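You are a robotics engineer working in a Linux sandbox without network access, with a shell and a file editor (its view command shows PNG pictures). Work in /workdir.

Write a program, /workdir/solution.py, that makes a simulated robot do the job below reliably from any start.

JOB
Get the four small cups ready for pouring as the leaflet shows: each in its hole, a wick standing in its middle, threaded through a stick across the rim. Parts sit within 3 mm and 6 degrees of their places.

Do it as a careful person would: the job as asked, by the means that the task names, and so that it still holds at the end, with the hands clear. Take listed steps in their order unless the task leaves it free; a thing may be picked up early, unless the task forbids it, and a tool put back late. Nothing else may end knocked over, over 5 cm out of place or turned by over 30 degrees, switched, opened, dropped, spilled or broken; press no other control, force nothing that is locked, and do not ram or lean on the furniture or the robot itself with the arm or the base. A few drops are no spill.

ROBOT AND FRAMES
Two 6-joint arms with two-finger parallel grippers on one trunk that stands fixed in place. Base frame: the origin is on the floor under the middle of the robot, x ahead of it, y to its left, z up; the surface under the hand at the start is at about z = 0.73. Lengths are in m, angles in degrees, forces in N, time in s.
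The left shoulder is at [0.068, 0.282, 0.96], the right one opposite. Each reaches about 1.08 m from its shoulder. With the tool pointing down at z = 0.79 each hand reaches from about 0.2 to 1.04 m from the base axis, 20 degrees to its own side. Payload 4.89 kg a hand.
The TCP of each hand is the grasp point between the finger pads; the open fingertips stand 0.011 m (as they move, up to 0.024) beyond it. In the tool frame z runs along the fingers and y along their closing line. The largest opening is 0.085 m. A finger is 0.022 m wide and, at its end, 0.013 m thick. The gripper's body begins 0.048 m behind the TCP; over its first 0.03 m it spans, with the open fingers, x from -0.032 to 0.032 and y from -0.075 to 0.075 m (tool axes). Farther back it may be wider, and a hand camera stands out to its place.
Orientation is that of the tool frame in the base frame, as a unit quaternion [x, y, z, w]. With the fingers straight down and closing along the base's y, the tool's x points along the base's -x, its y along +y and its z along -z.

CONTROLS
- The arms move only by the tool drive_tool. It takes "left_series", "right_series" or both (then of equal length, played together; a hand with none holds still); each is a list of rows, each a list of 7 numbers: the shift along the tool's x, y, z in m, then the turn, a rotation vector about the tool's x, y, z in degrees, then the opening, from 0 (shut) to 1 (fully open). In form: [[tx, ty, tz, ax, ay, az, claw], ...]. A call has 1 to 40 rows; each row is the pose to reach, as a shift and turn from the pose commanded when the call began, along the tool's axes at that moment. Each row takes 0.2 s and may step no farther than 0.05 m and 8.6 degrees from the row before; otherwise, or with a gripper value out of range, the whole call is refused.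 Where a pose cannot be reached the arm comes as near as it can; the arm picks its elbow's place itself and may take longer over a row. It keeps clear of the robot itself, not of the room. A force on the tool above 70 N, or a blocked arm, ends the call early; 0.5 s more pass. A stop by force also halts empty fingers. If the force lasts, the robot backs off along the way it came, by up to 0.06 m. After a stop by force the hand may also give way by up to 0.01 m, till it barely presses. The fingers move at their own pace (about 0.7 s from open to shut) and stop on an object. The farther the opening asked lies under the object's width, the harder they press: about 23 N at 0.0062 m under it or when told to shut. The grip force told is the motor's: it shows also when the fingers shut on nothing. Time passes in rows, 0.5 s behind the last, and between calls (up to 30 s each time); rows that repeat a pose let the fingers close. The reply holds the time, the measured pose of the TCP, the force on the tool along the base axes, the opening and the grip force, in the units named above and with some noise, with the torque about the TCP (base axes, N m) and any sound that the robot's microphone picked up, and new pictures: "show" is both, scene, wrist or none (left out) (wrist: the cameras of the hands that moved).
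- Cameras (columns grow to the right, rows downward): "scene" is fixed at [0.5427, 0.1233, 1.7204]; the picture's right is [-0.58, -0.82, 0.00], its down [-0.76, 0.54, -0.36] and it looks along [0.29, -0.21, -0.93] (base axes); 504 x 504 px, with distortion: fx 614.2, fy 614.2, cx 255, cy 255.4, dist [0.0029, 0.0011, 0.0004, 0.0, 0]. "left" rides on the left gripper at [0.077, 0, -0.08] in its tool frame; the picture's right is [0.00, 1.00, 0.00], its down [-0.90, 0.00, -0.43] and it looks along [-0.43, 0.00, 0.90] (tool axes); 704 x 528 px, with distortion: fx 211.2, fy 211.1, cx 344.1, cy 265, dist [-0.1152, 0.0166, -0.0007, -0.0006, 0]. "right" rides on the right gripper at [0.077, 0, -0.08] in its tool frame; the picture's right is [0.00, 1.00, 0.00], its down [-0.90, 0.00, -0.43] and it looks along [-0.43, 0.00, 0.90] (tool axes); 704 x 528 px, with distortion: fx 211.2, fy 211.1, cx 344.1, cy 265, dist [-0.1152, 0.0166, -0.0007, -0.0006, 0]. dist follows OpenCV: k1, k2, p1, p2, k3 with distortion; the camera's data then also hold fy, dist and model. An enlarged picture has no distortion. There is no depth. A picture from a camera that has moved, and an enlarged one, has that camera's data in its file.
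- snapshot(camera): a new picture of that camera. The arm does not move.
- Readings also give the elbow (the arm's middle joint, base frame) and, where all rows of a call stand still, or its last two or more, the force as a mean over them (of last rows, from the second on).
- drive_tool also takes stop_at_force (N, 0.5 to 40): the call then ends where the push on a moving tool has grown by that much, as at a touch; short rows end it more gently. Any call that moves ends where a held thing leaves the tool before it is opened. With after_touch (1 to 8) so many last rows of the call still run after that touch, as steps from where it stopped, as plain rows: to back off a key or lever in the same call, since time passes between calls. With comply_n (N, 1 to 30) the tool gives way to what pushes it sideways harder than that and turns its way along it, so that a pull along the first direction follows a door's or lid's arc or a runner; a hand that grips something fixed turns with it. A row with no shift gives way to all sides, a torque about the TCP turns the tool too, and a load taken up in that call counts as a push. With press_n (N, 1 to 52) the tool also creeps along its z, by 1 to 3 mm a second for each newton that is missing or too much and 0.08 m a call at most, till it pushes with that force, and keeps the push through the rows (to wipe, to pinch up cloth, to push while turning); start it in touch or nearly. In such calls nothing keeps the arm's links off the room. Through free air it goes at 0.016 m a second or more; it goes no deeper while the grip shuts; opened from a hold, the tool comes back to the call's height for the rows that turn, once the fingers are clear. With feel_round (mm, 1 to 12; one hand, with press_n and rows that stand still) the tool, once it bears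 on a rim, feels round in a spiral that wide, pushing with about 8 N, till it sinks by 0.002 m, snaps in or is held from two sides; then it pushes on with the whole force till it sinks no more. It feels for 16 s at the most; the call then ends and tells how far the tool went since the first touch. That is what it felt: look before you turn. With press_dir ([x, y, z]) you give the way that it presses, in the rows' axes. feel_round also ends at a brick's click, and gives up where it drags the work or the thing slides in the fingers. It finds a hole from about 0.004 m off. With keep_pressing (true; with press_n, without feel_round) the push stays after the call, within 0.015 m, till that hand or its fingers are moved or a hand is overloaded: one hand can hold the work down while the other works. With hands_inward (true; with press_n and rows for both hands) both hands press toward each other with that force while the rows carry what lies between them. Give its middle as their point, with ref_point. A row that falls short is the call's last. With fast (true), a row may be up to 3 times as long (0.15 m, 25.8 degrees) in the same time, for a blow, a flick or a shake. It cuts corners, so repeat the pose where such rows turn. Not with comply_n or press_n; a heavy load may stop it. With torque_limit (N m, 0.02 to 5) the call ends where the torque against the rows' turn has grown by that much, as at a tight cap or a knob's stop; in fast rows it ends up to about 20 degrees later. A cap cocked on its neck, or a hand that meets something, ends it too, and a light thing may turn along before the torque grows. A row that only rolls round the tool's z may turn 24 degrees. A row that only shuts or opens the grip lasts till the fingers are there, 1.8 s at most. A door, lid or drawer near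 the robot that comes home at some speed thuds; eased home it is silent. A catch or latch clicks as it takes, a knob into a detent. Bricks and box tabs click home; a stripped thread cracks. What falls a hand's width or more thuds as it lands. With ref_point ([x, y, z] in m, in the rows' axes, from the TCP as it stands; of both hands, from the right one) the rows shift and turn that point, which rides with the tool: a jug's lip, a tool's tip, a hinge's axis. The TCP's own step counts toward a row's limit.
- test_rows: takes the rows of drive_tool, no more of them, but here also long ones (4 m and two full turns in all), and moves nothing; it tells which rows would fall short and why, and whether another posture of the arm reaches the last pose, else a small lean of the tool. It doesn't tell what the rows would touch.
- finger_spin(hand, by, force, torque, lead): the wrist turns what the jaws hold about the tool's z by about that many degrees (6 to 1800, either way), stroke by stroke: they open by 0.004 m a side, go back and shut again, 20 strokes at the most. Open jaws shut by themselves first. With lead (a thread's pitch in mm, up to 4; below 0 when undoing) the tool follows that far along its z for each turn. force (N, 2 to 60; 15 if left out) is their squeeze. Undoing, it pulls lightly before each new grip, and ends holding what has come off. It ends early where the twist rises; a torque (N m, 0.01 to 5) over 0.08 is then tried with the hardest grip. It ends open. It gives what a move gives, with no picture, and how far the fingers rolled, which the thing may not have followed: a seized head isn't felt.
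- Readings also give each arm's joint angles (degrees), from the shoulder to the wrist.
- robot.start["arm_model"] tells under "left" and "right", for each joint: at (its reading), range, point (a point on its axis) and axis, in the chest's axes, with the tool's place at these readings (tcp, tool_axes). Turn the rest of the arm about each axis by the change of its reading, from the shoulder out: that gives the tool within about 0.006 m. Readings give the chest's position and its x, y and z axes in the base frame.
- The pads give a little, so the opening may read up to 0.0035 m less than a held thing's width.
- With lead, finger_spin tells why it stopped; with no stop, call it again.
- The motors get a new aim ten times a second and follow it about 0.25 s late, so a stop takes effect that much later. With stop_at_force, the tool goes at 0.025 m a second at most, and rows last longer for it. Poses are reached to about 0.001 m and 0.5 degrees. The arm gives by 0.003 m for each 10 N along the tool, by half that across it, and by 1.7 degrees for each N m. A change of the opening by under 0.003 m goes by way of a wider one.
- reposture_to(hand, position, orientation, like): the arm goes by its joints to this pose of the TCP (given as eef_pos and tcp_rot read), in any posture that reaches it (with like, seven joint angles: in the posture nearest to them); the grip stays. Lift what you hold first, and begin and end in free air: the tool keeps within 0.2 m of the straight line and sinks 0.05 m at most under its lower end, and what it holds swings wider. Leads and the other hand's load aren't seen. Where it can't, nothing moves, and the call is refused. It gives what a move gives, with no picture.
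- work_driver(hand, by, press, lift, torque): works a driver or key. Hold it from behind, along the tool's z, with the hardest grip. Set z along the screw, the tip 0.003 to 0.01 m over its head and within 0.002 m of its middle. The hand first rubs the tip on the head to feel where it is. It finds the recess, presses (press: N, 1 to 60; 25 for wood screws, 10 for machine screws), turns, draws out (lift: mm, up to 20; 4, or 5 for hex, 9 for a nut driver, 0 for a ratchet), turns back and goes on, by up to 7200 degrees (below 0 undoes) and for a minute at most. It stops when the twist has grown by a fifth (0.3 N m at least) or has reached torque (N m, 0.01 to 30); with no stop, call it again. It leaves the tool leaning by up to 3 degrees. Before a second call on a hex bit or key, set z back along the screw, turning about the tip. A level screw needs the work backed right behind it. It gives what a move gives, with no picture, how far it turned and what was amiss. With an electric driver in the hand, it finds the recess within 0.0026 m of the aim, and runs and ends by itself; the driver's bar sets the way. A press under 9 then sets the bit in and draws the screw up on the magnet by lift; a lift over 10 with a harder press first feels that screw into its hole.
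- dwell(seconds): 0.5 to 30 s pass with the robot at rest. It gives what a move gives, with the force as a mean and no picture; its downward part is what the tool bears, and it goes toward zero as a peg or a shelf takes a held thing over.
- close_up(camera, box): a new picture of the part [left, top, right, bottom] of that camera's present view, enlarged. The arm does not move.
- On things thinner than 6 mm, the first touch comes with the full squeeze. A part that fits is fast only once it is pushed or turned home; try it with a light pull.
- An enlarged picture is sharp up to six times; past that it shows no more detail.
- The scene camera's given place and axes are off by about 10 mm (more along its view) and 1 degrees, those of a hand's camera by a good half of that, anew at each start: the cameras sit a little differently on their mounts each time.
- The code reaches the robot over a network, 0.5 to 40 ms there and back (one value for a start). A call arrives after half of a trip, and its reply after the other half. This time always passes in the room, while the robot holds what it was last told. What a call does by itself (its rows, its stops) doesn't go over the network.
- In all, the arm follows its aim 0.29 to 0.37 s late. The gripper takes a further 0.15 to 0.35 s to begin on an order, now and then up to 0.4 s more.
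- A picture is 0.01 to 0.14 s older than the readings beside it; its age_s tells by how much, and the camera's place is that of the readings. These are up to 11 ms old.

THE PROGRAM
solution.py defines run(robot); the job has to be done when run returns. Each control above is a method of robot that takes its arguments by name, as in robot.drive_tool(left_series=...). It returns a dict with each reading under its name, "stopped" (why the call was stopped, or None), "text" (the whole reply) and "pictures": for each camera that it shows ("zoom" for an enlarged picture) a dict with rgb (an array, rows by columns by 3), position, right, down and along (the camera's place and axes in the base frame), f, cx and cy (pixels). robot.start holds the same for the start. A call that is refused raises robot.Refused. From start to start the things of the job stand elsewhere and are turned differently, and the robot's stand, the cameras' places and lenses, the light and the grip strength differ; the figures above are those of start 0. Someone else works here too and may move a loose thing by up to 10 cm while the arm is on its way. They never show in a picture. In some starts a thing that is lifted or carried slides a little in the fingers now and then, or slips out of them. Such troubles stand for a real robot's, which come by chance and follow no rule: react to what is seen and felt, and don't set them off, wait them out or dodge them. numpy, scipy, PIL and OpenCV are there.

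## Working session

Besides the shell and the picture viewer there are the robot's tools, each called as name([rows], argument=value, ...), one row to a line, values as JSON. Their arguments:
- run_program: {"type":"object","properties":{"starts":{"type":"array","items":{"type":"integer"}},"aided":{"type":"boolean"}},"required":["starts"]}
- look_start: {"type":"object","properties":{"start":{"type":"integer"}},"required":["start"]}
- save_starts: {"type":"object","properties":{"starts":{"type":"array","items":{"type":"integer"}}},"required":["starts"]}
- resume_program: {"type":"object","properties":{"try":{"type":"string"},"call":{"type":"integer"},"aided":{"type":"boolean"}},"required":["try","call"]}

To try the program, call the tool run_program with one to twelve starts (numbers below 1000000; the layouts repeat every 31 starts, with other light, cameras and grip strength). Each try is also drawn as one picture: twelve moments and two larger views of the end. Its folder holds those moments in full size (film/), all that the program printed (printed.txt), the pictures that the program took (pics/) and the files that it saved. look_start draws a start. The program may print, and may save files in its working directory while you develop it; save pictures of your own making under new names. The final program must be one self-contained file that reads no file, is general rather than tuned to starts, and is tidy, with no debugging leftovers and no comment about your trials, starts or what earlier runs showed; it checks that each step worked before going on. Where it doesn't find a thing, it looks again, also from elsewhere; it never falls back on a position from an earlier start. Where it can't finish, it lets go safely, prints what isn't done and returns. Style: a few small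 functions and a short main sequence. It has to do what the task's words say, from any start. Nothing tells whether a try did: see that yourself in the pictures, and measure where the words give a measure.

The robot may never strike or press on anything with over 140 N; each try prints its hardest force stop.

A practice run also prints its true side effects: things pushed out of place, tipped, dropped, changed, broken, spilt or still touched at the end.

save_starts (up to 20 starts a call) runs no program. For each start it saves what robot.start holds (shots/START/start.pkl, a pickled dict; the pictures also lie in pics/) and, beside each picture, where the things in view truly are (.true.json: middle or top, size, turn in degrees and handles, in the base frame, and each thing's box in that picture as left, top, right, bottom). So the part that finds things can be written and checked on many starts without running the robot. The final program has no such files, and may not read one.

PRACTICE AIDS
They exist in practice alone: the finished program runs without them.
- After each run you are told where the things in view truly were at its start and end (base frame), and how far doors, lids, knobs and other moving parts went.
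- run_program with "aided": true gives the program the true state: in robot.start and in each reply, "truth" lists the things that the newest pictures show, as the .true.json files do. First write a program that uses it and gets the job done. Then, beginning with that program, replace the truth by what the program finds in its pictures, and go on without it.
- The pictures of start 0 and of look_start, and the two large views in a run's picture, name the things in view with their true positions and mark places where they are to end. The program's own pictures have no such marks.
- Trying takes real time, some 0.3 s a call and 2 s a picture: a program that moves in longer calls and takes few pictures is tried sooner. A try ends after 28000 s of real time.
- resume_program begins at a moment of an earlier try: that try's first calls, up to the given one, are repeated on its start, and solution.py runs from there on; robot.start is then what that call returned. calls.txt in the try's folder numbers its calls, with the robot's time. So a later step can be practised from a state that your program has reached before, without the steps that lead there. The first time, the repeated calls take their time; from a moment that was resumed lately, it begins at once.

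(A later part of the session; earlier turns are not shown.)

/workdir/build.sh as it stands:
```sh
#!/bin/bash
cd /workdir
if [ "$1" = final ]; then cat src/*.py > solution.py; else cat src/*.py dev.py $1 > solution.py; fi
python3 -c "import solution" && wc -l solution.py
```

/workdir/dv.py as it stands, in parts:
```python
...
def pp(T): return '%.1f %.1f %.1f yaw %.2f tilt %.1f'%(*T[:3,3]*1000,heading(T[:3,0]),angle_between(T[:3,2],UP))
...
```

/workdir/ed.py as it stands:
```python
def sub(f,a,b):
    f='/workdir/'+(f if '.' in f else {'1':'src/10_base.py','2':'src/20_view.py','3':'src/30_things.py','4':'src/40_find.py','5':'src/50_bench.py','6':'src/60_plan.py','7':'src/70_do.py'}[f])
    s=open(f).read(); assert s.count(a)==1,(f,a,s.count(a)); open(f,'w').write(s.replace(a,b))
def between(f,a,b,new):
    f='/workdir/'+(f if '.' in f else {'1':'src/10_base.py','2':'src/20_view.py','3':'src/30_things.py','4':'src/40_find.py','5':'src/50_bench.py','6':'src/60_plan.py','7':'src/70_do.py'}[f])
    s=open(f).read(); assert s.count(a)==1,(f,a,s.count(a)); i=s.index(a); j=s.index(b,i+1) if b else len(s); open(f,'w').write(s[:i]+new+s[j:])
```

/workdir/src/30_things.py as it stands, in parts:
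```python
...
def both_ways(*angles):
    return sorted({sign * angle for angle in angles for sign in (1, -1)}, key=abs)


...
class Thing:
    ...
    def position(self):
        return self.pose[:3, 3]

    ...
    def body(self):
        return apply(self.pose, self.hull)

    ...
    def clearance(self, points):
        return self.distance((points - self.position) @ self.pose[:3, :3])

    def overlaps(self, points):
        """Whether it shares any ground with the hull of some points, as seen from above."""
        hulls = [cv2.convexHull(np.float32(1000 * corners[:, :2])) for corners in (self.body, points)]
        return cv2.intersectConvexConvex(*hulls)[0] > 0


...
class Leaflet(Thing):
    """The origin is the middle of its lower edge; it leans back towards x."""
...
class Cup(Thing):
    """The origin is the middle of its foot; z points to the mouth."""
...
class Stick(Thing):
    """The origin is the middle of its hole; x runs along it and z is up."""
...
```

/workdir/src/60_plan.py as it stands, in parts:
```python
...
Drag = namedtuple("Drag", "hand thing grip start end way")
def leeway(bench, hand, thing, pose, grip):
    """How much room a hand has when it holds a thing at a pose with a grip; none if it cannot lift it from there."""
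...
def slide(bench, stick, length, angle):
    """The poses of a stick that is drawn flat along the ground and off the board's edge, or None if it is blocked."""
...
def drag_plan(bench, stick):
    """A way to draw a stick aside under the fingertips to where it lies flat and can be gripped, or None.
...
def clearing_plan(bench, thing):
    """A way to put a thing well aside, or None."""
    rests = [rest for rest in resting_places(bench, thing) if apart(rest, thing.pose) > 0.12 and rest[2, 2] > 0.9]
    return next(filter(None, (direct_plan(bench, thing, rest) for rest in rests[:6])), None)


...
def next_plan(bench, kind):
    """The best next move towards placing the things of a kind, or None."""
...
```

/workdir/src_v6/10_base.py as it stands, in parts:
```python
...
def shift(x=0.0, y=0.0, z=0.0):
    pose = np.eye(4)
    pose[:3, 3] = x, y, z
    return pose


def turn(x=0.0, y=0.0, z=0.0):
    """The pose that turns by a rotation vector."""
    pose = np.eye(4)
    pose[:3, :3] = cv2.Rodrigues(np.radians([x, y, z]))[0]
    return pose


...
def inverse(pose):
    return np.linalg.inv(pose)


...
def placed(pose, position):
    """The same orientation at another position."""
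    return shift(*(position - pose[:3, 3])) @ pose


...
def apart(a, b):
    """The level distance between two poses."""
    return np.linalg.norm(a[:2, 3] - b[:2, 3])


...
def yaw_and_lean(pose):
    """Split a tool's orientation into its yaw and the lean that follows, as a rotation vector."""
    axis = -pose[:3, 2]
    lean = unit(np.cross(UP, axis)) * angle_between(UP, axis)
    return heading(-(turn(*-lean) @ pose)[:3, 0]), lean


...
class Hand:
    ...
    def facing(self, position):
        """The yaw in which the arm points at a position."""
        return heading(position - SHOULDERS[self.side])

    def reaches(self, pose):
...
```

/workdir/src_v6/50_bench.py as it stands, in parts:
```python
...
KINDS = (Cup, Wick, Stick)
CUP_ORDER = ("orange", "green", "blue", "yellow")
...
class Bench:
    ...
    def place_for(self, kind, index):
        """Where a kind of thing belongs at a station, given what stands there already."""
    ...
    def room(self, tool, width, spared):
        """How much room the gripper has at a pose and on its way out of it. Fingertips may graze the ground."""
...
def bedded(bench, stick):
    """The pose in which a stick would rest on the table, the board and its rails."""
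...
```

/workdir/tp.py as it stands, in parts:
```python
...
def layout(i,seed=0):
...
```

```bash
cd /workdir; python3 - <<'EOF'
import json
L=json.load(open('leaflets.json'));L['19']=[0.974,-0.0812,-1.8];L['8']=[0.9466,-0.0734,0.6];json.dump(L,open('leaflets.json','w'))
from ed import *
between('tp.py',"    l=[t for t in T if 'leaflet'","    cols=","    l=json.load(open('/workdir/leaflets.json'))[str(i%31)];b.leaflet=Leaflet(shift(*l[:2],0.733)@turn(z=l[2]))\n")
between('6','def drag_plan(','def clearing_plan(','''def drag_plan(bench, stick):
    """A way to draw a stick aside under the fingertips, towards where it lies flat and can be gripped, or None.

    A stick lags behind the fingers, so they go farther than it has to, and a long way is taken in stages.
    """
    easy_grips = [grip for grip in stick.grips if grip.cost < 3][::3]
    angles = both_ways(90) + both_ways(45, 135) + both_ways(0, 15, 165, 180)
    for length, angle in itertools.product((0.013, 0.03, 0.06, 0.09, 0.14, 0.2), angles):
        way = slide(bench, stick, length, angle)
        if way and any(leeway(bench, hand, stick, way[-3] @ spin, grip) > 0.003
                       for grip, hand, spin in itertools.product(easy_grips, bench.hands, stick.spins)):
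            way = [pose for pose in way if apart(pose, way[0]) < 0.091]
            for press, hand, spin in itertools.product(stick.presses, bench.hands[::-1], stick.spins):
                tools = [pose @ spin @ turn(z=90) @ press.tool for pose in way]
                if abs(yaw_and_lean(tools[0])[0] - hand.facing(stick.position)) < 100 and all(
                        hand.reaches(tool) and bench.room(tool, press.opening, [stick]) > 0.0015 for tool in tools):
                    start = shift(z=(way[-1] - way[0])[2, 3]) @ tools[0]
                    return Drag(hand, stick, press, start, tools[-1], way)
    return None


''')
EOF
./build.sh; (python3 tp.py 11 11/1 11/2 11/3 11/4 11/5 $(seq 0 10) > o1.txt &  python3 tp.py $(seq 12 30) > o2.txt; wait); cat o1.txt o2.txt | sed 's/Cr.*W[lr]0:[0-9.]* //; s/Cl.*W[lr]0:[0-9.]* //'; grep -c "REL" o1.txt o2.txt; grep -h "C[lr]REL\|W[lr]REL\|NONE" o1.txt o2.txt
```

```text
1830 solution.py
11 [4, 4, 4] 15s Sr0:1.9/3.4 Sr1:1.9/4.0 Sr2:2.2/4.0 DRAG(r t0 [  8. -87.]) DRAG(r t0 [10. -8.]) Sr3:5.7/4.0
11 [4, 4, 4] 15s Sr0:1.9/3.4 Sr1:1.9/4.0 Sr2:2.2/4.0 DRAG(r t0 [  9. -87.]) DRAG(r t0 [  5. -12.]) Sr3:6.2/3.1
11 [4, 4, 4] 10s Sr0:1.9/3.4 Sr1:1.9/4.0 Sr2:2.2/4.0 DRAG(r t0 [  9. -90.]) Sr3:6.9/2.3
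11 [4, 4, 4] 11s Sr0:2.0/3.0 Sr1:1.8/4.5 Sr2:2.2/4.0 DRAG(r t0 [  8. -87.]) DRAG(r t0 [10. -8.]) Sr3:5.8/3.4
11 [4, 4, 4] 11s Sr0:1.9/3.3 Sr1:1.9/4.0 Sr2:2.2/4.0 DRAG(r t0 [  7. -87.]) DRAG(r t0 [10. -8.]) Sr3:5.7/4.0
11 [4, 4, 4] 13s Sr0:1.9/3.4 Sr1:1.9/4.0 Sr2:2.2/4.0 DRAG(r t0 [  7. -87.]) DRAG(r t0 [10. -8.]) Sr3:5.7/4.0
0 [4, 4, 4] 3s Sr0:2.0/4.0 Sr1:3.0/4.0 Sr2:3.1/3.8 DRAG(r t33 [  0. -30.]) Sr3:1.9/2.5
1 [4, 4, 4] 6s Sr0:1.2/13.1 Sr1:1.9/3.6 Sr2:1.7/4.0 DRAG(r t0 [ -1. -30.]) Sr3:1.4/4.0
2 [4, 4, 4] 1s Sl0:1.6/4.0 Sr1:1.2/13.1 Sr2:1.6/4.9 Sr3:1.1/13.1
3 [4, 4, 4] 1s Sr0:1.7/4.3 Sr1:1.5/4.9 Sr2:2.3/4.0 Sr3:1.9/4.0
4 [4, 4, 4] 1s Sr0:1.8/4.1 Sr1:1.7/4.0 Sr2:2.3/4.1 DRAG(r t30 [13. -0.]) Sr3:2.7/4.0
5 [4, 4, 4] 1s Sr0:1.8/4.0 Sr1:2.0/5.6 Sr2:2.4/3.7 Sr3:2.0/3.9
6 [4, 4, 4] 1s Sr0:1.5/6.5 Sr1:1.7/4.0 Sr2:1.8/3.9 Sr3:2.2/4.0
7 [4, 4, 4] 2s Sr0:1.6/4.1 Sr1:2.5/4.0 DRAG(r t0 [12. -4.]) Sr2:1.9/4.0 Sr3:2.0/4.1
8 [4, 4, 4] 3s Sr0:1.3/9.4 Sr1:3.1/3.6 Sr2:4.3/4.2 DRAG(r t24 [ -2. -13.]) Sr3:2.3/4.0
9 [4, 4, 4] 2s Cl2:1.9 Cl0:0.8 Sr0:1.7/5.3 Sr1:1.8/4.1 Sr2:2.2/4.0 Sr3:2.9/5.6
10 [4, 4, 4] 2s Sr0:2.0/2.9 Sr1:2.4/4.0 Sr2:2.8/4.2 Sr3:2.5/3.3
12 [4, 4, 4] 1s Cl2:0.7 Cl3:1.6 Sr0:1.8/3.9 Sr1:1.6/4.3 Sr2:2.2/4.0 DRAG(r t0 [  3. -13.]) Sr3:1.8/3.9
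13 [4, 4, 4] 13s Cl2:0.6 Cl0:0.8 Sr0:1.4/7.3 Sr1:1.9/4.0 Sr2:3.2/4.0 DRAG(r t0 [ -3. -60.]) Sr3:4.6/4.0
14 [4, 4, 4] 1s Sr0:1.7/4.0 Sr1:1.2/13.1 Sr2:2.3/2.3 Sr3:1.9/4.4
15 [4, 4, 4] 2s Sr0:2.2/2.7 Sr1:1.8/4.0 Sr2:2.9/3.2 Sr3:2.8/3.0
16 [4, 4, 4] 0s Sr0:1.3/11.6 Sr1:1.9/3.9 Sr2:1.1/5.4 Sr3:1.9/4.0
17 [4, 4, 4] 4s Sr0:1.2/13.1 Sr1:1.5/4.7 Sr2:2.7/4.0 Sr3:3.1/3.4
18 [4, 4, 4] 12s Sr0:2.1/4.0 Sr1:1.5/4.0 SrREL(840.0 -220.0 740.5 yaw 30.00 tilt 0.0):2.5/4.0 Sr2:1.5/3.9 Sr3:2.6/8.3
19 [4, 4, 4] 9s Sr0:1.6/4.0 Sr1:1.5/4.0 DRAG(r t0 [-5. 12.]) Sr2:2.4/3.6 DRAG(r t0 [-30.  -1.]) DRAG(r t0 [-10.   9.]) Sr3:3.2/4.0
20 [4, 4, 4] 10s Sr0:1.8/4.0 Sr1:1.8/4.0 Sr2:1.9/5.8 DRAG(r t0 [-90.  -5.]) DRAG(r t0 [-10.   9.]) DRAG(r t0 [ -9. -10.]) Sr3:3.3/3.2
21 [4, 4, 4] 0s Sr0:1.2/13.1 Sr1:1.7/3.9 Sr2:1.6/4.3 Sr3:1.5/4.0
22 [4, 4, 4] 0s Sl0:1.6/4.0 Sr1:1.5/4.6 Sr2:1.5/5.6 Sr3:1.9/4.0
23 [4, 4, 4] 3s Sr0:1.6/4.0 Sr1:1.6/4.0 Sr2:1.1/4.7 Sr3:3.1/3.7
24 [4, 4, 4] 1s Sr0:1.6/4.0 Sr1:1.2/13.1 Sr2:2.0/4.0 Sr3:1.6/4.0
25 [4, 4, 4] 3s Sr0:1.0/6.0 Sr1:1.8/4.0 Sr2:1.5/3.9 Sr3:3.5/2.6
26 [4, 4, 4] 6s Cl1:0.6 Cl2:1.1 Sr0:2.0/4.2 Sr1:2.6/4.0 Sr2:3.4/4.0 DRAG(r t0 [-21. -21.]) Sr3:4.5/3.7
27 [4, 4, 4] 1s Sl0:1.3/3.8 Sr1:1.7/5.7 Sr2:1.7/4.1 Sr3:2.4/4.0
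28 [4, 4, 4] 1s Sr0:1.5/5.0 Sr1:1.5/5.0 Sr2:2.3/4.0 Sr3:2.6/3.8
29 [4, 4, 4] 2s Sr0:2.2/3.4 Sr1:2.3/5.5 Sr2:2.6/4.0 DRAG(r t30 [10. -8.]) Sr3:1.7/4.0
30 [4, 4, 4] 23s Cl1:1.0 Cl3:0.7 Sr0:2.6/4.7 Sr1:2.8/3.9 Sr2:2.4/4.9 DRAG(r t0 [-58.  17.]) DRAG(r t0 [-29.   8.]) Sl3:4.5/3.5
o1.txt:0
o2.txt:2
17 [4, 4, 4] 4s Cr3:0.3 Cl1:0.4 Cr2:0.9 CrREL(890.0 -189.2 762.6 yaw 158.69 tilt 84.0):7.5 Cr0:2.5 Wl3:1.3 Wl2:0.9 Wl1:0.4 Wl0:0.4 Sr0:1.2/13.1 Sr1:1.5/4.7 Sr2:2.7/4.0 Sr3:3.1/3.4
```

```bash
cd /workdir; cat > t29.py <<'EOF'
from tp import *
# random single sticks, everything else settled
def case(n):
    R=np.random.RandomState(n);i=R.randint(31);b=layout(i);b.loose=[]
    for j in range(4):
        for kk in KINDS:
            if kk is Stick and j==3: continue
            x=Cup(CUP_ORDER[j]) if kk is Cup else kk();x.pose=b.place_for(kk,j);b.stations[j][kk]=x
    while True:
        s=Stick(shift(*(b.holder.position[:2]+[R.uniform(-0.10,0.22),R.uniform(-0.40,-0.05)]),0.74)@turn(z=R.uniform(0,180)))
        s.pose=bedded(b,s);s.examined=True
        if b.holder.overlaps(s.body) or b.leaflet.clearance(s.body).min()<0.002 or s.body[:,0].min()<b.holder.position[0]-0.16: continue
        break
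    b.loose=[s];return i,b,s
if __name__=='__main__':
    for n in range(*map(int,sys.argv[1:3])):
        i,b,s=case(n);P=pp(s.pose);out=[];t0=time.time()
        for _ in range(10):
            p=next_plan(b,Stick)
            if p is None: out.append('NONE');break
            if isinstance(p,Drag):
                d=(inverse(p.way[0])@p.way[-1])[:3,3]*[.45,.75,0];out.append('DRAG%s'%((p.end-p.start)[:2,3]*1000).round())
                s.pose=placed(p.way[0]@shift(*d),np.r_[(p.way[0]@shift(*d))[:2,3],p.way[-1][2,3]]);s.pose=bedded(b,s);s.drags+=1;continue
            if p.station is None: s.pose=p.goal;out.append('REL');continue
            out.append('ok%.1f'%p.cost);break
        else: out.append('LOOP')
        print(n,i,'holder',b.holder.position[:2],P,'%.0fs'%(time.time()-t0),*out,flush=True)
EOF
mkdir -p bg; cp -r src bg/; (nice -n 19 python3 t29.py 0 300 > mc1.txt 2>&1 &) ; sleep 20; cat mc1.txt
```

```text
0 12 holder [0.74 0.04] 826.7 -59.5 740.5 yaw 154.43 tilt 0.0 0s ok2.1
1 5 holder [ 0.74 -0.06] 956.7 -372.4 731.5 yaw 71.38 tilt 0.0 0s ok1.8
2 8 holder [ 0.74 -0.01] 792.1 -292.8 751.3 yaw 26.27 tilt 20.6 0s ok1.3
3 10 holder [ 0.74 -0.01] 819.2 -252.0 740.5 yaw 3.37 tilt 0.0 10s DRAG[30.  2.] DRAG[13.  1.] DRAG[10. -9.] ok3.2
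4 26 holder [0.74 0.04] 925.2 -294.6 736.3 yaw 154.21 tilt 6.8 0s ok1.4
5 3 holder [ 0.74 -0.1 ] 654.7 -214.0 736.0 yaw 65.79 tilt 9.8 0s ok2.4
6 10 holder [ 0.74 -0.01] 940.2 -331.7 731.5 yaw 11.57 tilt 0.0 0s ok1.4
7 15 holder [ 0.74 -0.1 ] 709.7 -393.4 747.9 yaw 176.08 tilt 37.3 1s DRAG[ -2. -30.] ok2.5
8 3 holder [ 0.74 -0.1 ] 640.6 -421.2 731.5 yaw 67.95 tilt 0.0 0s ok1.8
9 30 holder [0.79 0.04] 803.6 -180.3 752.5 yaw 1.36 tilt 0.0 0s ok1.0
10 9 holder [0.74 0.04] 732.6 -181.9 752.5 yaw 79.74 tilt 0.0 0s ok1.8
11 25 holder [ 0.74 -0.1 ] 933.4 -468.2 731.5 yaw 40.63 tilt 0.0 0s ok1.6
```

run_program(starts=[104,44,57,56,46,47], aided=true)

```text
start 104: the program ran to its end; ended at 912 s after 476 calls; force stops 0; side effects: none; picture: runs/027_start104/film.png
truly, at the start (base frame, m): small paper cup middle [0.895, -0.146, 0.77], turned 0.0 degrees; long wick middle [0.77, 0.145, 0.784], turned 0.0 degrees; drilled craft stick middle [0.711, -0.371, 0.737], turned 49.0 degrees; small paper cup middle [0.895, 0.02, 0.77], turned 40.0 degrees; long wick middle [0.813, 0.097, 0.784], turned 0.0 degrees; drilled craft stick middle [0.958, -0.25, 0.732], turned -85.0 degrees; small paper cup middle [0.895, -0.229, 0.77], turned 80.0 degrees; long wick middle [0.856, 0.145, 0.784], turned 0.0 degrees; drilled craft stick middle [0.711, -0.437, 0.732], turned -104.0 degrees; small paper cup middle [0.895, -0.063, 0.77], turned 120.0 degrees; long wick middle [0.899, 0.097, 0.784], turned 0.0 degrees; drilled craft stick middle [0.999, -0.391, 0.732], turned -169.0 degrees; polka dot cup holder middle [0.787, -0.105, 0.753], turned -90.0 degrees; cup board middle [0.835, -0.12, 0.74], turned -90.0 degrees
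truly, at the end (base frame, m): small paper cup middle [0.787, 0.02, 0.778], turned 4.0 degrees; long wick middle [0.787, -0.146, 0.797], turned -27.0 degrees; drilled craft stick middle [0.786, 0.02, 0.811], turned 0.0 degrees; small paper cup middle [0.787, -0.062, 0.778], turned 41.0 degrees; long wick middle [0.787, -0.063, 0.797], turned -3.0 degrees; drilled craft stick middle [0.786, -0.23, 0.811], turned 0.0 degrees; small paper cup middle [0.787, -0.146, 0.778], turned 95.0 degrees; long wick middle [0.787, -0.229, 0.797], turned -27.0 degrees; drilled craft stick middle [0.786, -0.147, 0.811], turned 180.0 degrees; small paper cup middle [0.786, -0.23, 0.778], turned 121.0 degrees; long wick middle [0.786, 0.02, 0.797], turned -12.0 degrees; drilled craft stick middle [0.787, -0.063, 0.811], turned 180.0 degrees
y-0.2 t0.0) err [-0.5  1.2 -0.7] true y0.0 t0
    see  yellow cup [145, 146] True 0.65 (786.1 -228.8 746.8 y30.0 t0.0) err [ 0.1  1.2 -0.2] true y121.0 t0
    see  wick [145, 146] True 0.78 (786.1 -229.1 751.8 y-45.3 t0.0) err [-0.9 -0.1 -0.2] true y-27.0 t0
  => yellow cup 3 True [-0.7  0. ] old
  => wick 3 True [-0.7 -0.2] old
  => stick 3 True [-1.3  0.1] new
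    see  holder [147, 148] True 0.90 (786.4 -104.7 766.6 y-0.1 t0.0) err [-0.6  0.3 -0.4] true y-90.0 t0
    see  stick [147, 148] True 0.76 (784.7 20.2 810.2 y0.2 t0.0) err [-1.3  0.2 -0.8] true y0.0 t0
    see  orange cup [147, 148] True 0.71 (786.6 20.6 746.7 y29.8 t0.0) err [-0.4  0.6 -0.3] true y4.0 t0
    see  wick [147, 148] True 0.79 (785.8 20.0 751.7 y-30.3 t0.0) err [-0.2  0.  -0.3] true y-12.0 t0
  => orange cup 0 True [-0.   0.8] old
  => wick 0 True [-0.8  0.2] old
  => stick 0 True [-1.9  0.4] old
    see  holder [149, 150] True 0.87 (786.7 -104.9 766.6 y-0.1 t0.0) err [-0.3  0.1 -0.4] true y-90.0 t0
    see  stick [149, 150] True 0.76 (786.8 -62.2 810.2 y-0.2 t0.0) err [-0.2  0.8 -0.8] true y180.0 t0
    see  green cup [149, 150] True 0.71 (786.3 -62.0 746.7 y-30.0 t0.0) err [-0.7 -0.  -0.3] true y41.0 t0
    see  wick [149, 150] True 0.75 (786.3 -63.0 751.7 y-30.0 t0.0) err [-0.7  0.  -0.3] true y-3.0 t0
  => green cup 1 True [-0.4  1.4] old
  => wick 1 True [-0.4  0.5] old
  => stick 1 True [0.1 1.3] old
    see  holder [151, 152] True 0.86 (786.8 -104.7 766.6 y-0.0 t0.0) err [-0.2  0.3 -0.4] true y-90.0 t0
    see  stick [151, 152] True 0.78 (785.7 -146.3 810.3 y-0.3 t0.0) err [-0.3  0.7 -0.7] true y180.0 t0
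    see  blue cup [151, 152] True 0.72 (787.0 -146.1 746.8 y29.7 t0.0) err [-0.  -0.1 -0.2] true y95.0 t0
    see  wick [151, 152] True 0.75 (786.3 -145.6 751.8 y-45.2 t0.0) err [-0.7  0.4 -0.2] true y-27.0 t0
  => blue cup 2 True [0.3 0.1] old
  => wick 2 True [-0.4  0.6] old
  => stick 2 True [-1.  -0.1] old
    see  holder [153, 154] True 0.86 (786.8 -104.5 766.6 y-0.1 t0.0) err [-0.2  0.5 -0.4] true y-90.0 t0
    see  stick [153, 154] True 0.79 (785.0 -229.1 810.3 y-0.2 t0.0) err [-1.   0.9 -0.7] true y0.0 t0
    see  yellow cup [153, 154] True 0.63 (786.4 -229.3 746.8 y30.0 t0.0) err [ 0.4  0.7 -0.2] true y121.0 t0
    see  wick [153, 154] True 0.79 (786.0 -229.3 751.8 y-45.3 t0.0) err [-1.  -0.3 -0.2] true y-27.0 t0
  => yellow cup 3 True [-0.3 -0.3] old
  => wick 3 True [-0.6 -0.2] old
  => stick 3 True [-1.7 -0. ] old
real 1550 cpu 152 clock 912 calls 476 pictures 155

start 44: the program ran to its end; ended at 881 s after 457 calls; force stops 0; side effects: none; picture: runs/027_start44/film.png
truly, at the start (base frame, m): small paper cup middle [0.845, 0.003, 0.77], turned 0.0 degrees; long wick middle [0.72, 0.295, 0.784], turned 0.0 degrees; drilled craft stick middle [0.677, -0.286, 0.732], turned -38.0 degrees; small paper cup middle [0.845, 0.169, 0.77], turned 40.0 degrees; long wick middle [0.763, 0.247, 0.784], turned 0.0 degrees; drilled craft stick middle [0.923, -0.084, 0.732], turned -93.0 degrees; small paper cup middle [0.857, -0.092, 0.77], turned -179.0 degrees; long wick middle [0.806, 0.295, 0.784], turned 0.0 degrees; drilled craft stick middle [0.907, -0.21, 0.738], turned 22.0 degrees; small paper cup middle [0.845, 0.086, 0.77], turned 120.0 degrees; long wick middle [0.849, 0.247, 0.784], turned 0.0 degrees; drilled craft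 stick middle [0.925, -0.326, 0.732], turned 71.0 degrees; polka dot cup holder middle [0.737, 0.045, 0.753], turned -90.0 degrees; cup board middle [0.785, 0.03, 0.74], turned -90.0 degrees
truly, at the end (base frame, m): small paper cup middle [0.737, 0.169, 0.778], turned 12.0 degrees; long wick middle [0.737, -0.079, 0.797], turned -12.0 degrees; drilled craft stick middle [0.737, 0.003, 0.811], turned 0.0 degrees; small paper cup middle [0.736, 0.087, 0.778], turned 7.0 degrees; long wick middle [0.736, 0.087, 0.797], turned -12.0 degrees; drilled craft stick middle [0.737, -0.079, 0.811], turned -180.0 degrees; small paper cup middle [0.736, 0.003, 0.778], turned -164.0 degrees; long wick middle [0.736, 0.004, 0.797], turned -4.0 degrees; drilled craft stick middle [0.736, 0.086, 0.811], turned 0.0 degrees; small paper cup middle [0.737, -0.08, 0.778], turned 121.0 degrees; long wick middle [0.736, 0.169, 0.797], turned 3.0 degrees; drilled craft stick middle [0.737, 0.169, 0.811], turned 0.0 degrees; door middle [0.05, -0.622, 0.999], turned to 0.0 degrees (shut 0.0, open 100.0)
truly, parts that move: door turns from 0 (shut) to 100 (open) degrees: 0 at the start, 0 to 0 on the way, 0 at the end
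] True 0.70/0.72 (737.3 -78.5 811.2 y-0.0 t0.0) err [0.3 0.5 0.2] true y-180.0 t0
    see  yellow cup [140, 141] True 0.62 (737.1 -79.1 747.7 y-30.2 t0.0) err [0.1 0.9 0.7] true y121.0 t0
    see  wick [140, 141] True 0.69 (737.1 -77.9 752.7 y-29.8 t0.0) err [0.1 1.1 0.7] true y-12.0 t0
  => yellow cup 3 True [-0.  -0.2] old
  => wick 3 True [-0.1  1.1] old
  => stick 3 True [0.2 0.5] new
    see  holder [142, 143] True 0.78 (736.9 45.5 767.6 y-0.1 t0.0) err [-0.1  0.5  0.6] true y-90.0 t0
    see  stick [142, 143] True 0.74/0.77 (737.8 170.0 811.2 y-0.1 t0.0) err [0.8 1.  0.2] true y0.0 t0
    see  orange cup [142, 143] True 0.67 (736.6 169.5 747.7 y-15.0 t0.0) err [-0.4  0.5  0.7] true y12.0 t0
    see  wick [142, 143] True 0.64 (736.0 170.0 752.7 y-15.1 t0.0) err [-0.   1.   0.7] true y3.0 t0
  => orange cup 0 True [-0.5 -0.5] old
  => wick 0 True [-1.1  0. ] old
  => stick 0 True [0.7 0.1] old
    see  holder [144, 145] True 0.80 (737.1 45.5 767.6 y-0.1 t0.0) err [0.1 0.5 0.6] true y-90.0 t0
    see  stick [144, 145] True 0.76 (735.2 87.2 811.2 y-0.1 t0.0) err [-0.8  1.2  0.2] true y0.0 t0
    see  green cup [144, 145] True 0.65 (736.5 88.2 747.7 y-30.1 t0.0) err [0.5 1.2 0.7] true y7.0 t0
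    see  wick [144, 145] True 0.63 (736.5 88.1 752.7 y-30.0 t0.0) err [0.5 1.1 0.7] true y-12.0 t0
  => green cup 1 True [-0.6  1.2] old
  => wick 1 True [-0.6  1.1] old
  => stick 1 True [-1.9  0.1] old
    see  holder [146, 147] True 0.83 (737.2 45.6 767.6 y-0.1 t0.0) err [0.2 0.6 0.6] true y-90.0 t0
    see  stick [146, 147] True 0.67/0.71 (736.8 4.1 811.2 y-0.1 t0.0) err [-0.2  1.1  0.2] true y0.0 t0
    see  blue cup [146, 147] True 0.64 (735.9 4.0 747.7 y30.3 t0.0) err [-0.1  1.   0.7] true y-164.0 t0
    see  wick [146, 147] True 0.67 (735.9 4.1 752.7 y-30.0 t0.0) err [-0.1  0.1  0.7] true y-4.0 t0
  => blue cup 2 True [-1.2 -0.1] old
  => wick 2 True [-1.1 -0. ] old
  => stick 2 True [-0.3  0. ] old
    see  holder [148, 149] True 0.84 (737.4 45.6 767.6 y-0.1 t0.0) err [0.4 0.6 0.6] true y-90.0 t0
    see  stick [148, 149] True 0.70/0.72 (736.4 -78.4 811.2 y-0.0 t0.0) err [-0.6  0.6  0.2] true y-180.0 t0
    see  yellow cup [148, 149] True 0.65 (737.0 -79.1 747.7 y-30.2 t0.0) err [0.  0.9 0.7] true y121.0 t0
    see  wick [148, 149] True 0.69 (737.2 -77.9 752.7 y-29.8 t0.0) err [0.2 1.1 0.7] true y-12.0 t0
  => yellow cup 3 True [-0.2 -0.2] old
  => wick 3 True [-0.  1.] old
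  => stick 3 True [-0.8  0.5] old
real 1509 cpu 155 clock 881 calls 457 pictures 150

start 57: the program ran to its end; ended at 1255 s after 659 calls; force stops 0; side effects: none; picture: runs/027_start57/film.png
truly, at the start (base frame, m): small paper cup middle [0.845, 0.004, 0.77], turned 0.0 degrees; long wick middle [0.72, 0.295, 0.784], turned 0.0 degrees; drilled craft stick middle [0.708, -0.285, 0.732], turned -1.0 degrees; small paper cup middle [0.845, 0.17, 0.77], turned 40.0 degrees; long wick middle [0.763, 0.247, 0.784], turned 0.0 degrees; drilled craft stick middle [0.674, -0.229, 0.739], turned -60.0 degrees; small paper cup middle [0.845, -0.079, 0.77], turned 80.0 degrees; long wick middle [0.806, 0.295, 0.784], turned 0.0 degrees; drilled craft stick middle [0.846, -0.153, 0.74], turned 14.0 degrees; small paper cup middle [0.929, 0.034, 0.761], turned -95.0 degrees; long wick middle [0.849, 0.247, 0.784], turned 0.0 degrees; drilled craft stick middle [0.995, -0.244, 0.732], turned 135.0 degrees; polka dot cup holder middle [0.737, 0.045, 0.753], turned -90.0 degrees
truly, at the end (base frame, m): small paper cup middle [0.737, 0.17, 0.778], turned 12.0 degrees; long wick middle [0.736, 0.17, 0.797], turned 4.0 degrees; drilled craft stick middle [0.737, 0.003, 0.811], turned 0.0 degrees; small paper cup middle [0.738, 0.087, 0.778], turned 14.0 degrees; long wick middle [0.737, -0.079, 0.797], turned -12.0 degrees; drilled craft stick middle [0.737, 0.169, 0.811], turned 0.0 degrees; small paper cup middle [0.736, 0.003, 0.778], turned 53.0 degrees; long wick middle [0.736, 0.004, 0.797], turned -11.0 degrees; drilled craft stick middle [0.738, 0.086, 0.811], turned -180.0 degrees; small paper cup middle [0.738, -0.079, 0.778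], turned -94.0 degrees; long wick middle [0.737, 0.087, 0.797], turned -11.0 degrees; drilled craft stick middle [0.739, -0.08, 0.811], turned -180.0 degrees; door middle [0.05, -0.622, 0.999], turned to 0.0 degrees (shut 0.0, open 100.0)
truly, parts that move: door turns from 0 (shut) to 100 (open) degrees: 0 at the start, 0 to 0 on the way, 0 at the end
(738.1 -80.2 810.5 y0.4 t0.0) err [-0.9 -0.2 -0.5] true y-180.0 t0
    see  yellow cup [210, 211] True 0.65 (737.4 -79.3 747.0 y-29.6 t0.0) err [-0.6 -0.3  0. ] true y-94.0 t0
    see  wick [210, 211] True 0.74 (737.4 -79.3 752.0 y-29.6 t0.0) err [ 0.4 -0.3  0. ] true y-12.0 t1
  => yellow cup 3 True [ 0.5 -0. ] old
  => wick 3 True [0.5 0. ] old
  => stick 3 True [ 1.2 -0.9] new
    see  holder [212, 213] True 0.78 (736.8 44.7 766.9 y0.1 t0.0) err [-0.2 -0.3 -0.1] true y-90.0 t0
    see  stick [212, 213] True 0.79 (736.9 168.7 810.5 y0.3 t0.0) err [-0.1 -0.3 -0.5] true y0.0 t0
    see  orange cup [212, 213] True 0.70 (736.7 170.0 747.0 y-15.2 t0.0) err [-0.3 -0.  -0. ] true y12.0 t0
    see  wick [212, 213] True 0.74 (735.7 169.9 752.0 y-15.0 t0.0) err [-0.3 -0.1 -0. ] true y4.0 t0
  => orange cup 0 True [0.  0.8] old
  => wick 0 True [-0.9  0.6] old
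  => stick 0 True [ 0.3 -0.5] old
    see  holder [214, 215] True 0.70 (736.8 45.2 766.9 y0.1 t0.0) err [-0.2  0.2 -0.1] true y-90.0 t0
    see  stick [214, 215] True 0.77 (737.8 86.2 810.5 y0.3 t0.0) err [-0.2  0.2 -0.5] true y-180.0 t0
    see  green cup [214, 215] True 0.67 (737.2 86.9 747.0 y-29.4 t0.0) err [-0.8 -0.1 -0. ] true y14.0 t0
    see  wick [214, 215] True 0.72 (736.8 87.4 752.0 y-30.0 t0.0) err [-0.2  0.4 -0. ] true y-11.0 t0
  => green cup 1 True [0.5 0.2] old
  => wick 1 True [0.1 0.7] old
  => stick 1 True [ 1.1 -0.5] old
    see  holder [216, 217] True 0.78 (736.5 45.2 766.9 y0.1 t0.0) err [-0.5  0.2 -0.1] true y-90.0 t0
    see  stick [216, 217] True 0.75 (736.7 3.5 810.5 y0.1 t0.0) err [-0.3  0.5 -0.5] true y0.0 t0
    see  blue cup [216, 217] True 0.61/0.61 (735.7 3.1 747.0 y30.3 t0.0) err [-0.3  0.1 -0. ] true y53.0 t0
    see  wick [216, 217] True 0.74 (734.9 3.8 752.0 y-29.7 t0.0) err [-1.1 -0.2 -0. ] true y-11.0 t0
  => blue cup 2 True [-0.8 -0.6] old
  => wick 2 True [-1.6  0.1] old
  => stick 2 True [ 0.2 -0.2] old
    see  holder [218, 219] True 0.73 (736.3 45.0 766.9 y0.1 t0.0) err [-0.7  0.  -0.1] true y-90.0 t0
    see  stick [218, 219] True 0.73/0.76 (737.6 -80.3 810.5 y0.0 t0.0) err [-1.4 -0.3 -0.5] true y-180.0 t0
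    see  yellow cup [218, 219] True 0.64 (737.1 -79.3 747.0 y-29.6 t0.0) err [-0.9 -0.3  0. ] true y-94.0 t0
    see  wick [218, 219] True 0.77 (737.0 -79.5 752.0 y-29.6 t0.0) err [-0.  -0.5  0. ] true y-12.0 t1
  => yellow cup 3 True [0.5 0.1] old
  => wick 3 True [0.3 0. ] old
  => stick 3 True [ 1.  -0.8] old
real 2287 cpu 273 clock 1255 calls 659 pictures 220

start 56: the program ran to its end; ended at 711 s after 383 calls; force stops 0; side effects: none; picture: runs/027_start56/film.png
truly, at the start (base frame, m): small paper cup middle [0.845, -0.146, 0.77], turned 0.0 degrees; long wick middle [0.72, 0.145, 0.784], turned 0.0 degrees; drilled craft stick middle [0.652, -0.419, 0.737], turned 179.0 degrees; small paper cup middle [0.845, 0.02, 0.77], turned 40.0 degrees; long wick middle [0.763, 0.097, 0.784], turned 0.0 degrees; drilled craft stick middle [0.922, -0.191, 0.732], turned -81.0 degrees; small paper cup middle [0.845, -0.229, 0.77], turned 80.0 degrees; long wick middle [0.806, 0.145, 0.784], turned 0.0 degrees; drilled craft stick middle [0.896, -0.472, 0.732], turned 125.0 degrees; small paper cup middle [0.845, -0.063, 0.77], turned 120.0 degrees; long wick middle [0.849, 0.097, 0.784], turned 0.0 degrees; drilled craft stick middle [0.894, -0.352, 0.74], turned 174.0 degrees; polka dot cup holder middle [0.737, -0.105, 0.753], turned -90.0 degrees; cup board middle [0.785, -0.12, 0.74], turned -90.0 degrees
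truly, at the end (base frame, m): small paper cup middle [0.736, 0.02, 0.778], turned 3.0 degrees; long wick middle [0.737, 0.02, 0.797], turned -3.0 degrees; drilled craft stick middle [0.736, 0.02, 0.811], turned 180.0 degrees; small paper cup middle [0.737, -0.063, 0.778], turned 42.0 degrees; long wick middle [0.739, -0.146, 0.797], turned -18.0 degrees; drilled craft stick middle [0.737, -0.23, 0.811], turned 180.0 degrees; small paper cup middle [0.738, -0.147, 0.778], turned 95.0 degrees; long wick middle [0.737, -0.229, 0.797], turned -27.0 degrees; drilled craft stick middle [0.738, -0.064, 0.811], turned 180.0 degrees; small paper cup middle [0.736, -0.229, 0.778], turned 122.0 degrees; long wick middle [0.737, -0.064, 0.797], turned -12.0 degrees; drilled craft stick middle [0.738, -0.146, 0.811], turned 180.0 degrees
err [-0.1  0.8 -0.4] true y180.0 t0
    see  yellow cup [111, 112] True 0.69 (736.1 -228.3 747.1 y29.8 t0.0) err [0.1 0.7 0.1] true y122.0 t0
    see  wick [111, 112] True 0.79 (736.9 -228.4 752.1 y-45.1 t0.0) err [-0.1  0.6  0.1] true y-27.0 t0
  => yellow cup 3 True [-1.3  0.6] old
  => wick 3 True [-0.5  0.4] old
  => stick 3 True [-0.5 -0.4] new
    see  holder [113, 114] True 0.84 (736.9 -104.9 767.0 y-0.1 t0.0) err [-0.1  0.1 -0. ] true y-90.0 t0
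    see  stick [113, 114] True 0.74/0.75 (735.8 20.4 810.6 y-0.2 t0.0) err [-0.2  0.4 -0.4] true y180.0 t0
    see  orange cup [113, 114] True 0.74 (736.2 20.2 747.1 y29.8 t0.0) err [0.2 0.2 0.1] true y3.0 t0
    see  wick [113, 114] True 0.73 (736.8 20.2 752.1 y-29.9 t0.0) err [-0.2  0.2  0.1] true y-3.0 t0
  => orange cup 0 True [-1.   0.6] old
  => wick 0 True [-0.4  0.6] old
  => stick 0 True [-1.4  0.8] old
    see  holder [115, 116] True 0.82 (737.2 -104.9 767.0 y-0.1 t0.0) err [ 0.2  0.1 -0. ] true y-90.0 t0
    see  stick [115, 116] True 0.74/0.75 (737.4 -64.0 810.6 y-0.1 t0.0) err [-0.6  0.  -0.4] true y180.0 t0
    see  green cup [115, 116] True 0.66 (736.9 -62.8 747.1 y-30.1 t0.0) err [-0.1  0.2  0.1] true y42.0 t0
    see  wick [115, 116] True 0.76 (737.5 -63.3 752.1 y-30.2 t0.0) err [0.5 0.7 0.1] true y-12.0 t0
  => green cup 1 True [-0.4  0.6] old
  => wick 1 True [0.2 0.2] old
  => stick 1 True [ 0.1 -0.5] old
    see  holder [117, 118] True 0.80 (737.5 -104.9 767.0 y-0.1 t0.0) err [ 0.5  0.1 -0. ] true y-90.0 t0
    see  stick [117, 118] True 0.74/0.74 (737.9 -145.7 810.6 y-0.3 t0.0) err [-0.1  0.3 -0.4] true y180.0 t0
    see  blue cup [117, 118] True 0.70 (738.0 -147.0 747.1 y30.0 t0.0) err [-0.  -0.   0.1] true y95.0 t0
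    see  wick [117, 118] True 0.72 (738.9 -146.1 752.1 y-45.1 t0.0) err [-0.1 -0.1  0.1] true y-18.0 t0
  => blue cup 2 True [ 0.6 -0.6] old
  => wick 2 True [1.5 0.3] old
  => stick 2 True [0.5 0.7] old
    see  holder [119, 120] True 0.83 (737.4 -104.8 767.0 y-0.1 t0.0) err [ 0.4  0.2 -0. ] true y-90.0 t0
    see  stick [119, 120] True 0.73/0.75 (737.0 -229.4 810.6 y-0.2 t0.0) err [-0.   0.6 -0.4] true y180.0 t0
    see  yellow cup [119, 120] True 0.66 (736.0 -228.7 747.1 y29.8 t0.0) err [0.  0.3 0.1] true y122.0 t0
    see  wick [119, 120] True 0.78 (736.7 -228.6 752.1 y-45.1 t0.0) err [-0.3  0.4  0.1] true y-27.0 t0
  => yellow cup 3 True [-1.3  0.6] old
  => wick 3 True [-0.6  0.7] old
  => stick 3 True [-0.3 -0.1] old
real 1234 cpu 71 clock 711 calls 383 pictures 121

start 46: the program ran to its end; ended at 817 s after 454 calls; force stops 0; side effects: none; picture: runs/027_start46/film.png
truly, at the start (base frame, m): small paper cup middle [0.929, -0.202, 0.761], turned -89.0 degrees; long wick middle [0.72, 0.145, 0.784], turned 0.0 degrees; drilled craft stick middle [0.669, -0.396, 0.738], turned -57.0 degrees; small paper cup middle [0.845, 0.02, 0.77], turned 40.0 degrees; long wick middle [0.763, 0.097, 0.784], turned 0.0 degrees; drilled craft stick middle [0.939, -0.406, 0.732], turned 120.0 degrees; small paper cup middle [0.838, -0.197, 0.77], turned -166.0 degrees; long wick middle [0.806, 0.145, 0.784], turned 0.0 degrees; drilled craft stick middle [0.849, -0.449, 0.732], turned -17.0 degrees; small paper cup middle [0.884, -0.087, 0.77], turned 106.0 degrees; long wick middle [0.849, 0.097, 0.784], turned 0.0 degrees; drilled craft stick middle [0.9, -0.442, 0.737], turned -27.0 degrees; polka dot cup holder middle [0.737, -0.105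, 0.753], turned -90.0 degrees; cup board middle [0.785, -0.12, 0.74], turned -90.0 degrees
truly, at the end (base frame, m): small paper cup middle [0.737, 0.019, 0.778], turned -72.0 degrees; long wick middle [0.737, -0.064, 0.797], turned -4.0 degrees; drilled craft stick middle [0.736, -0.064, 0.811], turned 0.0 degrees; small paper cup middle [0.737, -0.063, 0.778], turned 43.0 degrees; long wick middle [0.737, -0.147, 0.797], turned -18.0 degrees; drilled craft stick middle [0.736, 0.019, 0.811], turned -180.0 degrees; small paper cup middle [0.737, -0.146, 0.778], turned -150.0 degrees; long wick middle [0.737, -0.229, 0.797], turned -27.0 degrees; drilled craft stick middle [0.737, -0.229, 0.811], turned 0.0 degrees; small paper cup middle [0.736, -0.229, 0.778], turned 122.0 degrees; long wick middle [0.736, 0.019, 0.797], turned 21.0 degrees; drilled craft stick middle [0.737, -0.147, 0.811], turned 0.0 degrees
.0) err [-0.8 -1.  -0.7] true y0.0 t0
    see  yellow cup [134, 135] True 0.64 (736.0 -230.3 746.8 y30.3 t0.0) err [-0.  -1.3 -0.2] true y122.0 t0
    see  wick [134, 135] True 0.80 (736.6 -229.9 751.8 y-45.1 t0.0) err [-0.4 -0.9 -0.2] true y-27.0 t0
  => yellow cup 3 True [-0.8 -0.6] old
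  => wick 3 True [-0.2 -0.2] old
  => stick 3 True [-0.6 -0.3] new
    see  holder [136, 137] True 0.85 (736.8 -105.7 766.7 y0.1 t0.0) err [-0.2 -0.7 -0.3] true y-90.0 t0
    see  stick [136, 137] True 0.77 (735.6 18.7 810.3 y0.3 t0.0) err [-0.4 -0.3 -0.7] true y-180.0 t0
    see  orange cup [136, 137] True 0.76 (736.7 18.8 746.8 y30.1 t0.0) err [-0.3 -0.2 -0.2] true y-72.0 t0
    see  wick [136, 137] True 0.79 (735.5 18.5 751.8 y-29.7 t0.0) err [-0.5 -0.5 -0.2] true y21.0 t0
  => orange cup 0 True [ 0.1 -0. ] old
  => wick 0 True [-1.1 -0.3] old
  => stick 0 True [-1.  -0.1] old
    see  holder [138, 139] True 0.86 (736.6 -105.7 766.7 y0.1 t0.0) err [-0.4 -0.7 -0.3] true y-90.0 t0
    see  stick [138, 139] True 0.77 (735.1 -64.1 810.3 y0.1 t0.0) err [-0.9 -0.1 -0.7] true y0.0 t0
    see  green cup [138, 139] True 0.61/0.72 (735.1 -64.4 746.0 y-29.6 t1.7) err [-1.2 -0.9 -1. ] true y43.0 t0
    see  wick [138, 139] True 0.75 (736.3 -64.1 751.8 y-30.1 t0.0) err [-0.7 -0.1 -0.2] true y-4.0 t0
  => green cup 1 True [-0.7  0.3] old
  => wick 1 True [-0.2  0.1] old
  => stick 1 True [-1.4  0.1] old
    see  holder [140, 141] True 0.87 (736.5 -105.6 766.7 y0.1 t0.0) err [-0.5 -0.6 -0.3] true y-90.0 t0
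    see  stick [140, 141] True 0.75 (736.6 -147.1 810.3 y-0.0 t0.0) err [-0.4 -0.1 -0.7] true y0.0 t0
    see  blue cup [140, 141] True 0.59/0.66 (737.4 -147.0 746.8 y29.9 t0.0) err [ 0.4 -1.  -0.2] true y-150.0 t0
    see  wick [140, 141] True 0.81 (736.2 -147.4 751.8 y-45.3 t0.0) err [-0.8 -0.4 -0.2] true y-18.0 t0
  => blue cup 2 True [0.8 0.1] old
  => wick 2 True [-0.4 -0.2] old
  => stick 2 True [-0.1  0. ] old
    see  holder [142, 143] True 0.86 (736.2 -105.4 766.7 y0.1 t0.0) err [-0.8 -0.4 -0.3] true y-90.0 t0
    see  stick [142, 143] True 0.76 (736.0 -229.9 810.3 y0.1 t0.0) err [-1.  -0.9 -0.7] true y0.0 t0
    see  yellow cup [142, 143] True 0.63 (735.8 -230.3 746.8 y30.3 t0.0) err [-0.2 -1.3 -0.2] true y122.0 t0
    see  wick [142, 143] True 0.80 (736.1 -229.7 751.8 y-45.1 t0.0) err [-0.9 -0.7 -0.2] true y-27.0 t0
  => yellow cup 3 True [-0.7 -0.4] old
  => wick 3 True [-0.4  0.1] old
  => stick 3 True [-0.4 -0. ] old
real 1384 cpu 105 clock 817 calls 454 pictures 144

start 47: the program ran to its end; ended at 716 s after 392 calls; force stops 0; side effects: none; picture: runs/027_start47/film.png
truly, at the start (base frame, m): small paper cup middle [0.845, -0.046, 0.77], turned 0.0 degrees; long wick middle [0.72, 0.245, 0.784], turned 0.0 degrees; drilled craft stick middle [0.713, -0.26, 0.752], turned -90.0 degrees; small paper cup middle [0.845, 0.12, 0.77], turned 40.0 degrees; long wick middle [0.763, 0.197, 0.784], turned 0.0 degrees; drilled craft stick middle [0.65, -0.342, 0.737], turned -147.0 degrees; small paper cup middle [0.877, -0.178, 0.77], turned 49.0 degrees; long wick middle [0.806, 0.245, 0.784], turned 0.0 degrees; drilled craft stick middle [0.668, -0.271, 0.738], turned 126.0 degrees; small paper cup middle [0.845, 0.037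, 0.77], turned 120.0 degrees; long wick middle [0.849, 0.197, 0.784], turned 0.0 degrees; drilled craft stick middle [0.948, -0.331, 0.732], turned -74.0 degrees; polka dot cup holder middle [0.737, -0.005, 0.753], turned -90.0 degrees; cup board middle [0.785, -0.02, 0.74], turned -90.0 degrees
truly, at the end (base frame, m): small paper cup middle [0.737, 0.119, 0.778], turned 18.0 degrees; long wick middle [0.736, -0.047, 0.797], turned -9.0 degrees; drilled craft stick middle [0.738, 0.119, 0.811], turned 180.0 degrees; small paper cup middle [0.738, 0.035, 0.778], turned 41.0 degrees; long wick middle [0.737, -0.129, 0.797], turned -26.0 degrees; drilled craft stick middle [0.737, 0.036, 0.811], turned -180.0 degrees; small paper cup middle [0.736, -0.047, 0.778], turned 64.0 degrees; long wick middle [0.736, 0.036, 0.797], turned -11.0 degrees; drilled craft stick middle [0.737, -0.047, 0.811], turned -180.0 degrees; small paper cup middle [0.738, -0.128, 0.778], turned 107.0 degrees; long wick middle [0.737, 0.12, 0.797], turned -12.0 degrees; drilled craft stick middle [0.738, -0.129, 0.811], turned 0.0 degrees; door middle [0.05, -0.672, 0.999], turned to 0.0 degrees (shut 0.0, open 100.0)
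truly, parts that move: door turns from 0 (shut) to 100 (open) degrees: 0 at the start, 0 to 0 on the way, 0 at the end
6.9 -129.3 810.2 y0.4 t0.0) err [-1.1 -0.3 -0.8] true y0.0 t0
    see  yellow cup [112, 113] True 0.72 (737.5 -128.3 746.7 y-44.9 t0.0) err [-0.5 -0.3 -0.3] true y107.0 t0
    see  wick [112, 113] True 0.76 (736.9 -128.6 751.7 y-45.1 t0.0) err [-0.1  0.4 -0.3] true y-26.0 t0
  => yellow cup 3 True [0.7 1. ] old
  => wick 3 True [0.2 0.7] old
  => stick 3 True [ 0.2 -0. ] new
    see  holder [114, 115] True 0.79 (737.0 -4.9 766.5 y0.2 t0.0) err [ 0.   0.1 -0.5] true y-90.0 t0
    see  stick [114, 115] True 0.77 (736.8 118.7 810.0 y-0.2 t0.0) err [-1.2 -0.3 -1. ] true y180.0 t0
    see  orange cup [114, 115] True 0.71 (736.7 119.6 746.5 y45.1 t0.0) err [-0.3  0.6 -0.5] true y18.0 t0
    see  wick [114, 115] True 0.67 (737.2 119.9 751.5 y-30.0 t0.0) err [ 0.2 -0.1 -0.5] true y-12.0 t0
  => orange cup 0 True [0.1 0. ] old
  => wick 0 True [0.5 0.3] old
  => stick 0 True [ 0.1 -0.9] old
    see  holder [116, 117] True 0.84 (736.8 -5.0 766.5 y0.1 t0.0) err [-0.2 -0.  -0.5] true y-90.0 t0
    see  stick [116, 117] True 0.76 (737.0 35.6 810.1 y0.3 t0.0) err [ 0.  -0.4 -0.9] true y-180.0 t0
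    see  green cup [116, 117] True 0.67 (737.2 35.4 746.6 y-29.8 t0.0) err [-0.8  0.4 -0.4] true y41.0 t0
    see  wick [116, 117] True 0.75 (736.0 35.7 751.6 y-30.0 t0.0) err [-0.  -0.3 -0.4] true y-11.0 t0
  => green cup 1 True [ 0.5 -1.1] old
  => wick 1 True [-0.7 -0.8] old
  => stick 1 True [ 0.3 -0.9] old
    see  holder [118, 119] True 0.87 (736.5 -4.7 766.5 y0.1 t0.0) err [-0.5  0.3 -0.5] true y-90.0 t0
    see  stick [118, 119] True 0.76 (735.7 -47.0 810.2 y0.3 t0.0) err [-1.3  0.  -0.8] true y-180.0 t0
    see  blue cup [118, 119] True 0.63 (735.5 -46.8 746.7 y30.2 t0.0) err [-0.5  0.2 -0.3] true y64.0 t0
    see  wick [118, 119] True 0.73 (735.5 -46.4 751.7 y-29.9 t0.0) err [-0.5  0.6 -0.3] true y-9.0 t0
  => blue cup 2 True [-1.1 -0.6] old
  => wick 2 True [-1.1 -0.2] old
  => stick 2 True [-0.9 -0.8] old
    see  holder [120, 121] True 0.86 (736.3 -4.8 766.5 y0.1 t0.0) err [-0.7  0.1 -0.5] true y-90.0 t0
    see  stick [120, 121] True 0.71/0.74 (737.3 -129.1 810.2 y0.1 t0.0) err [-0.7 -0.1 -0.8] true y0.0 t0
    see  yellow cup [120, 121] True 0.69 (737.4 -128.2 746.7 y-44.9 t0.0) err [-0.6 -0.2 -0.3] true y107.0 t0
    see  wick [120, 121] True 0.79 (736.7 -128.4 751.7 y-45.1 t0.0) err [-0.3  0.6 -0.3] true y-26.0 t0
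  => yellow cup 3 True [0.8 1.2] old
  => wick 3 True [0.1 1. ] old
  => stick 3 True [0.7 0.2] old
real 1222 cpu 64 clock 716 calls 392 pictures 122
```

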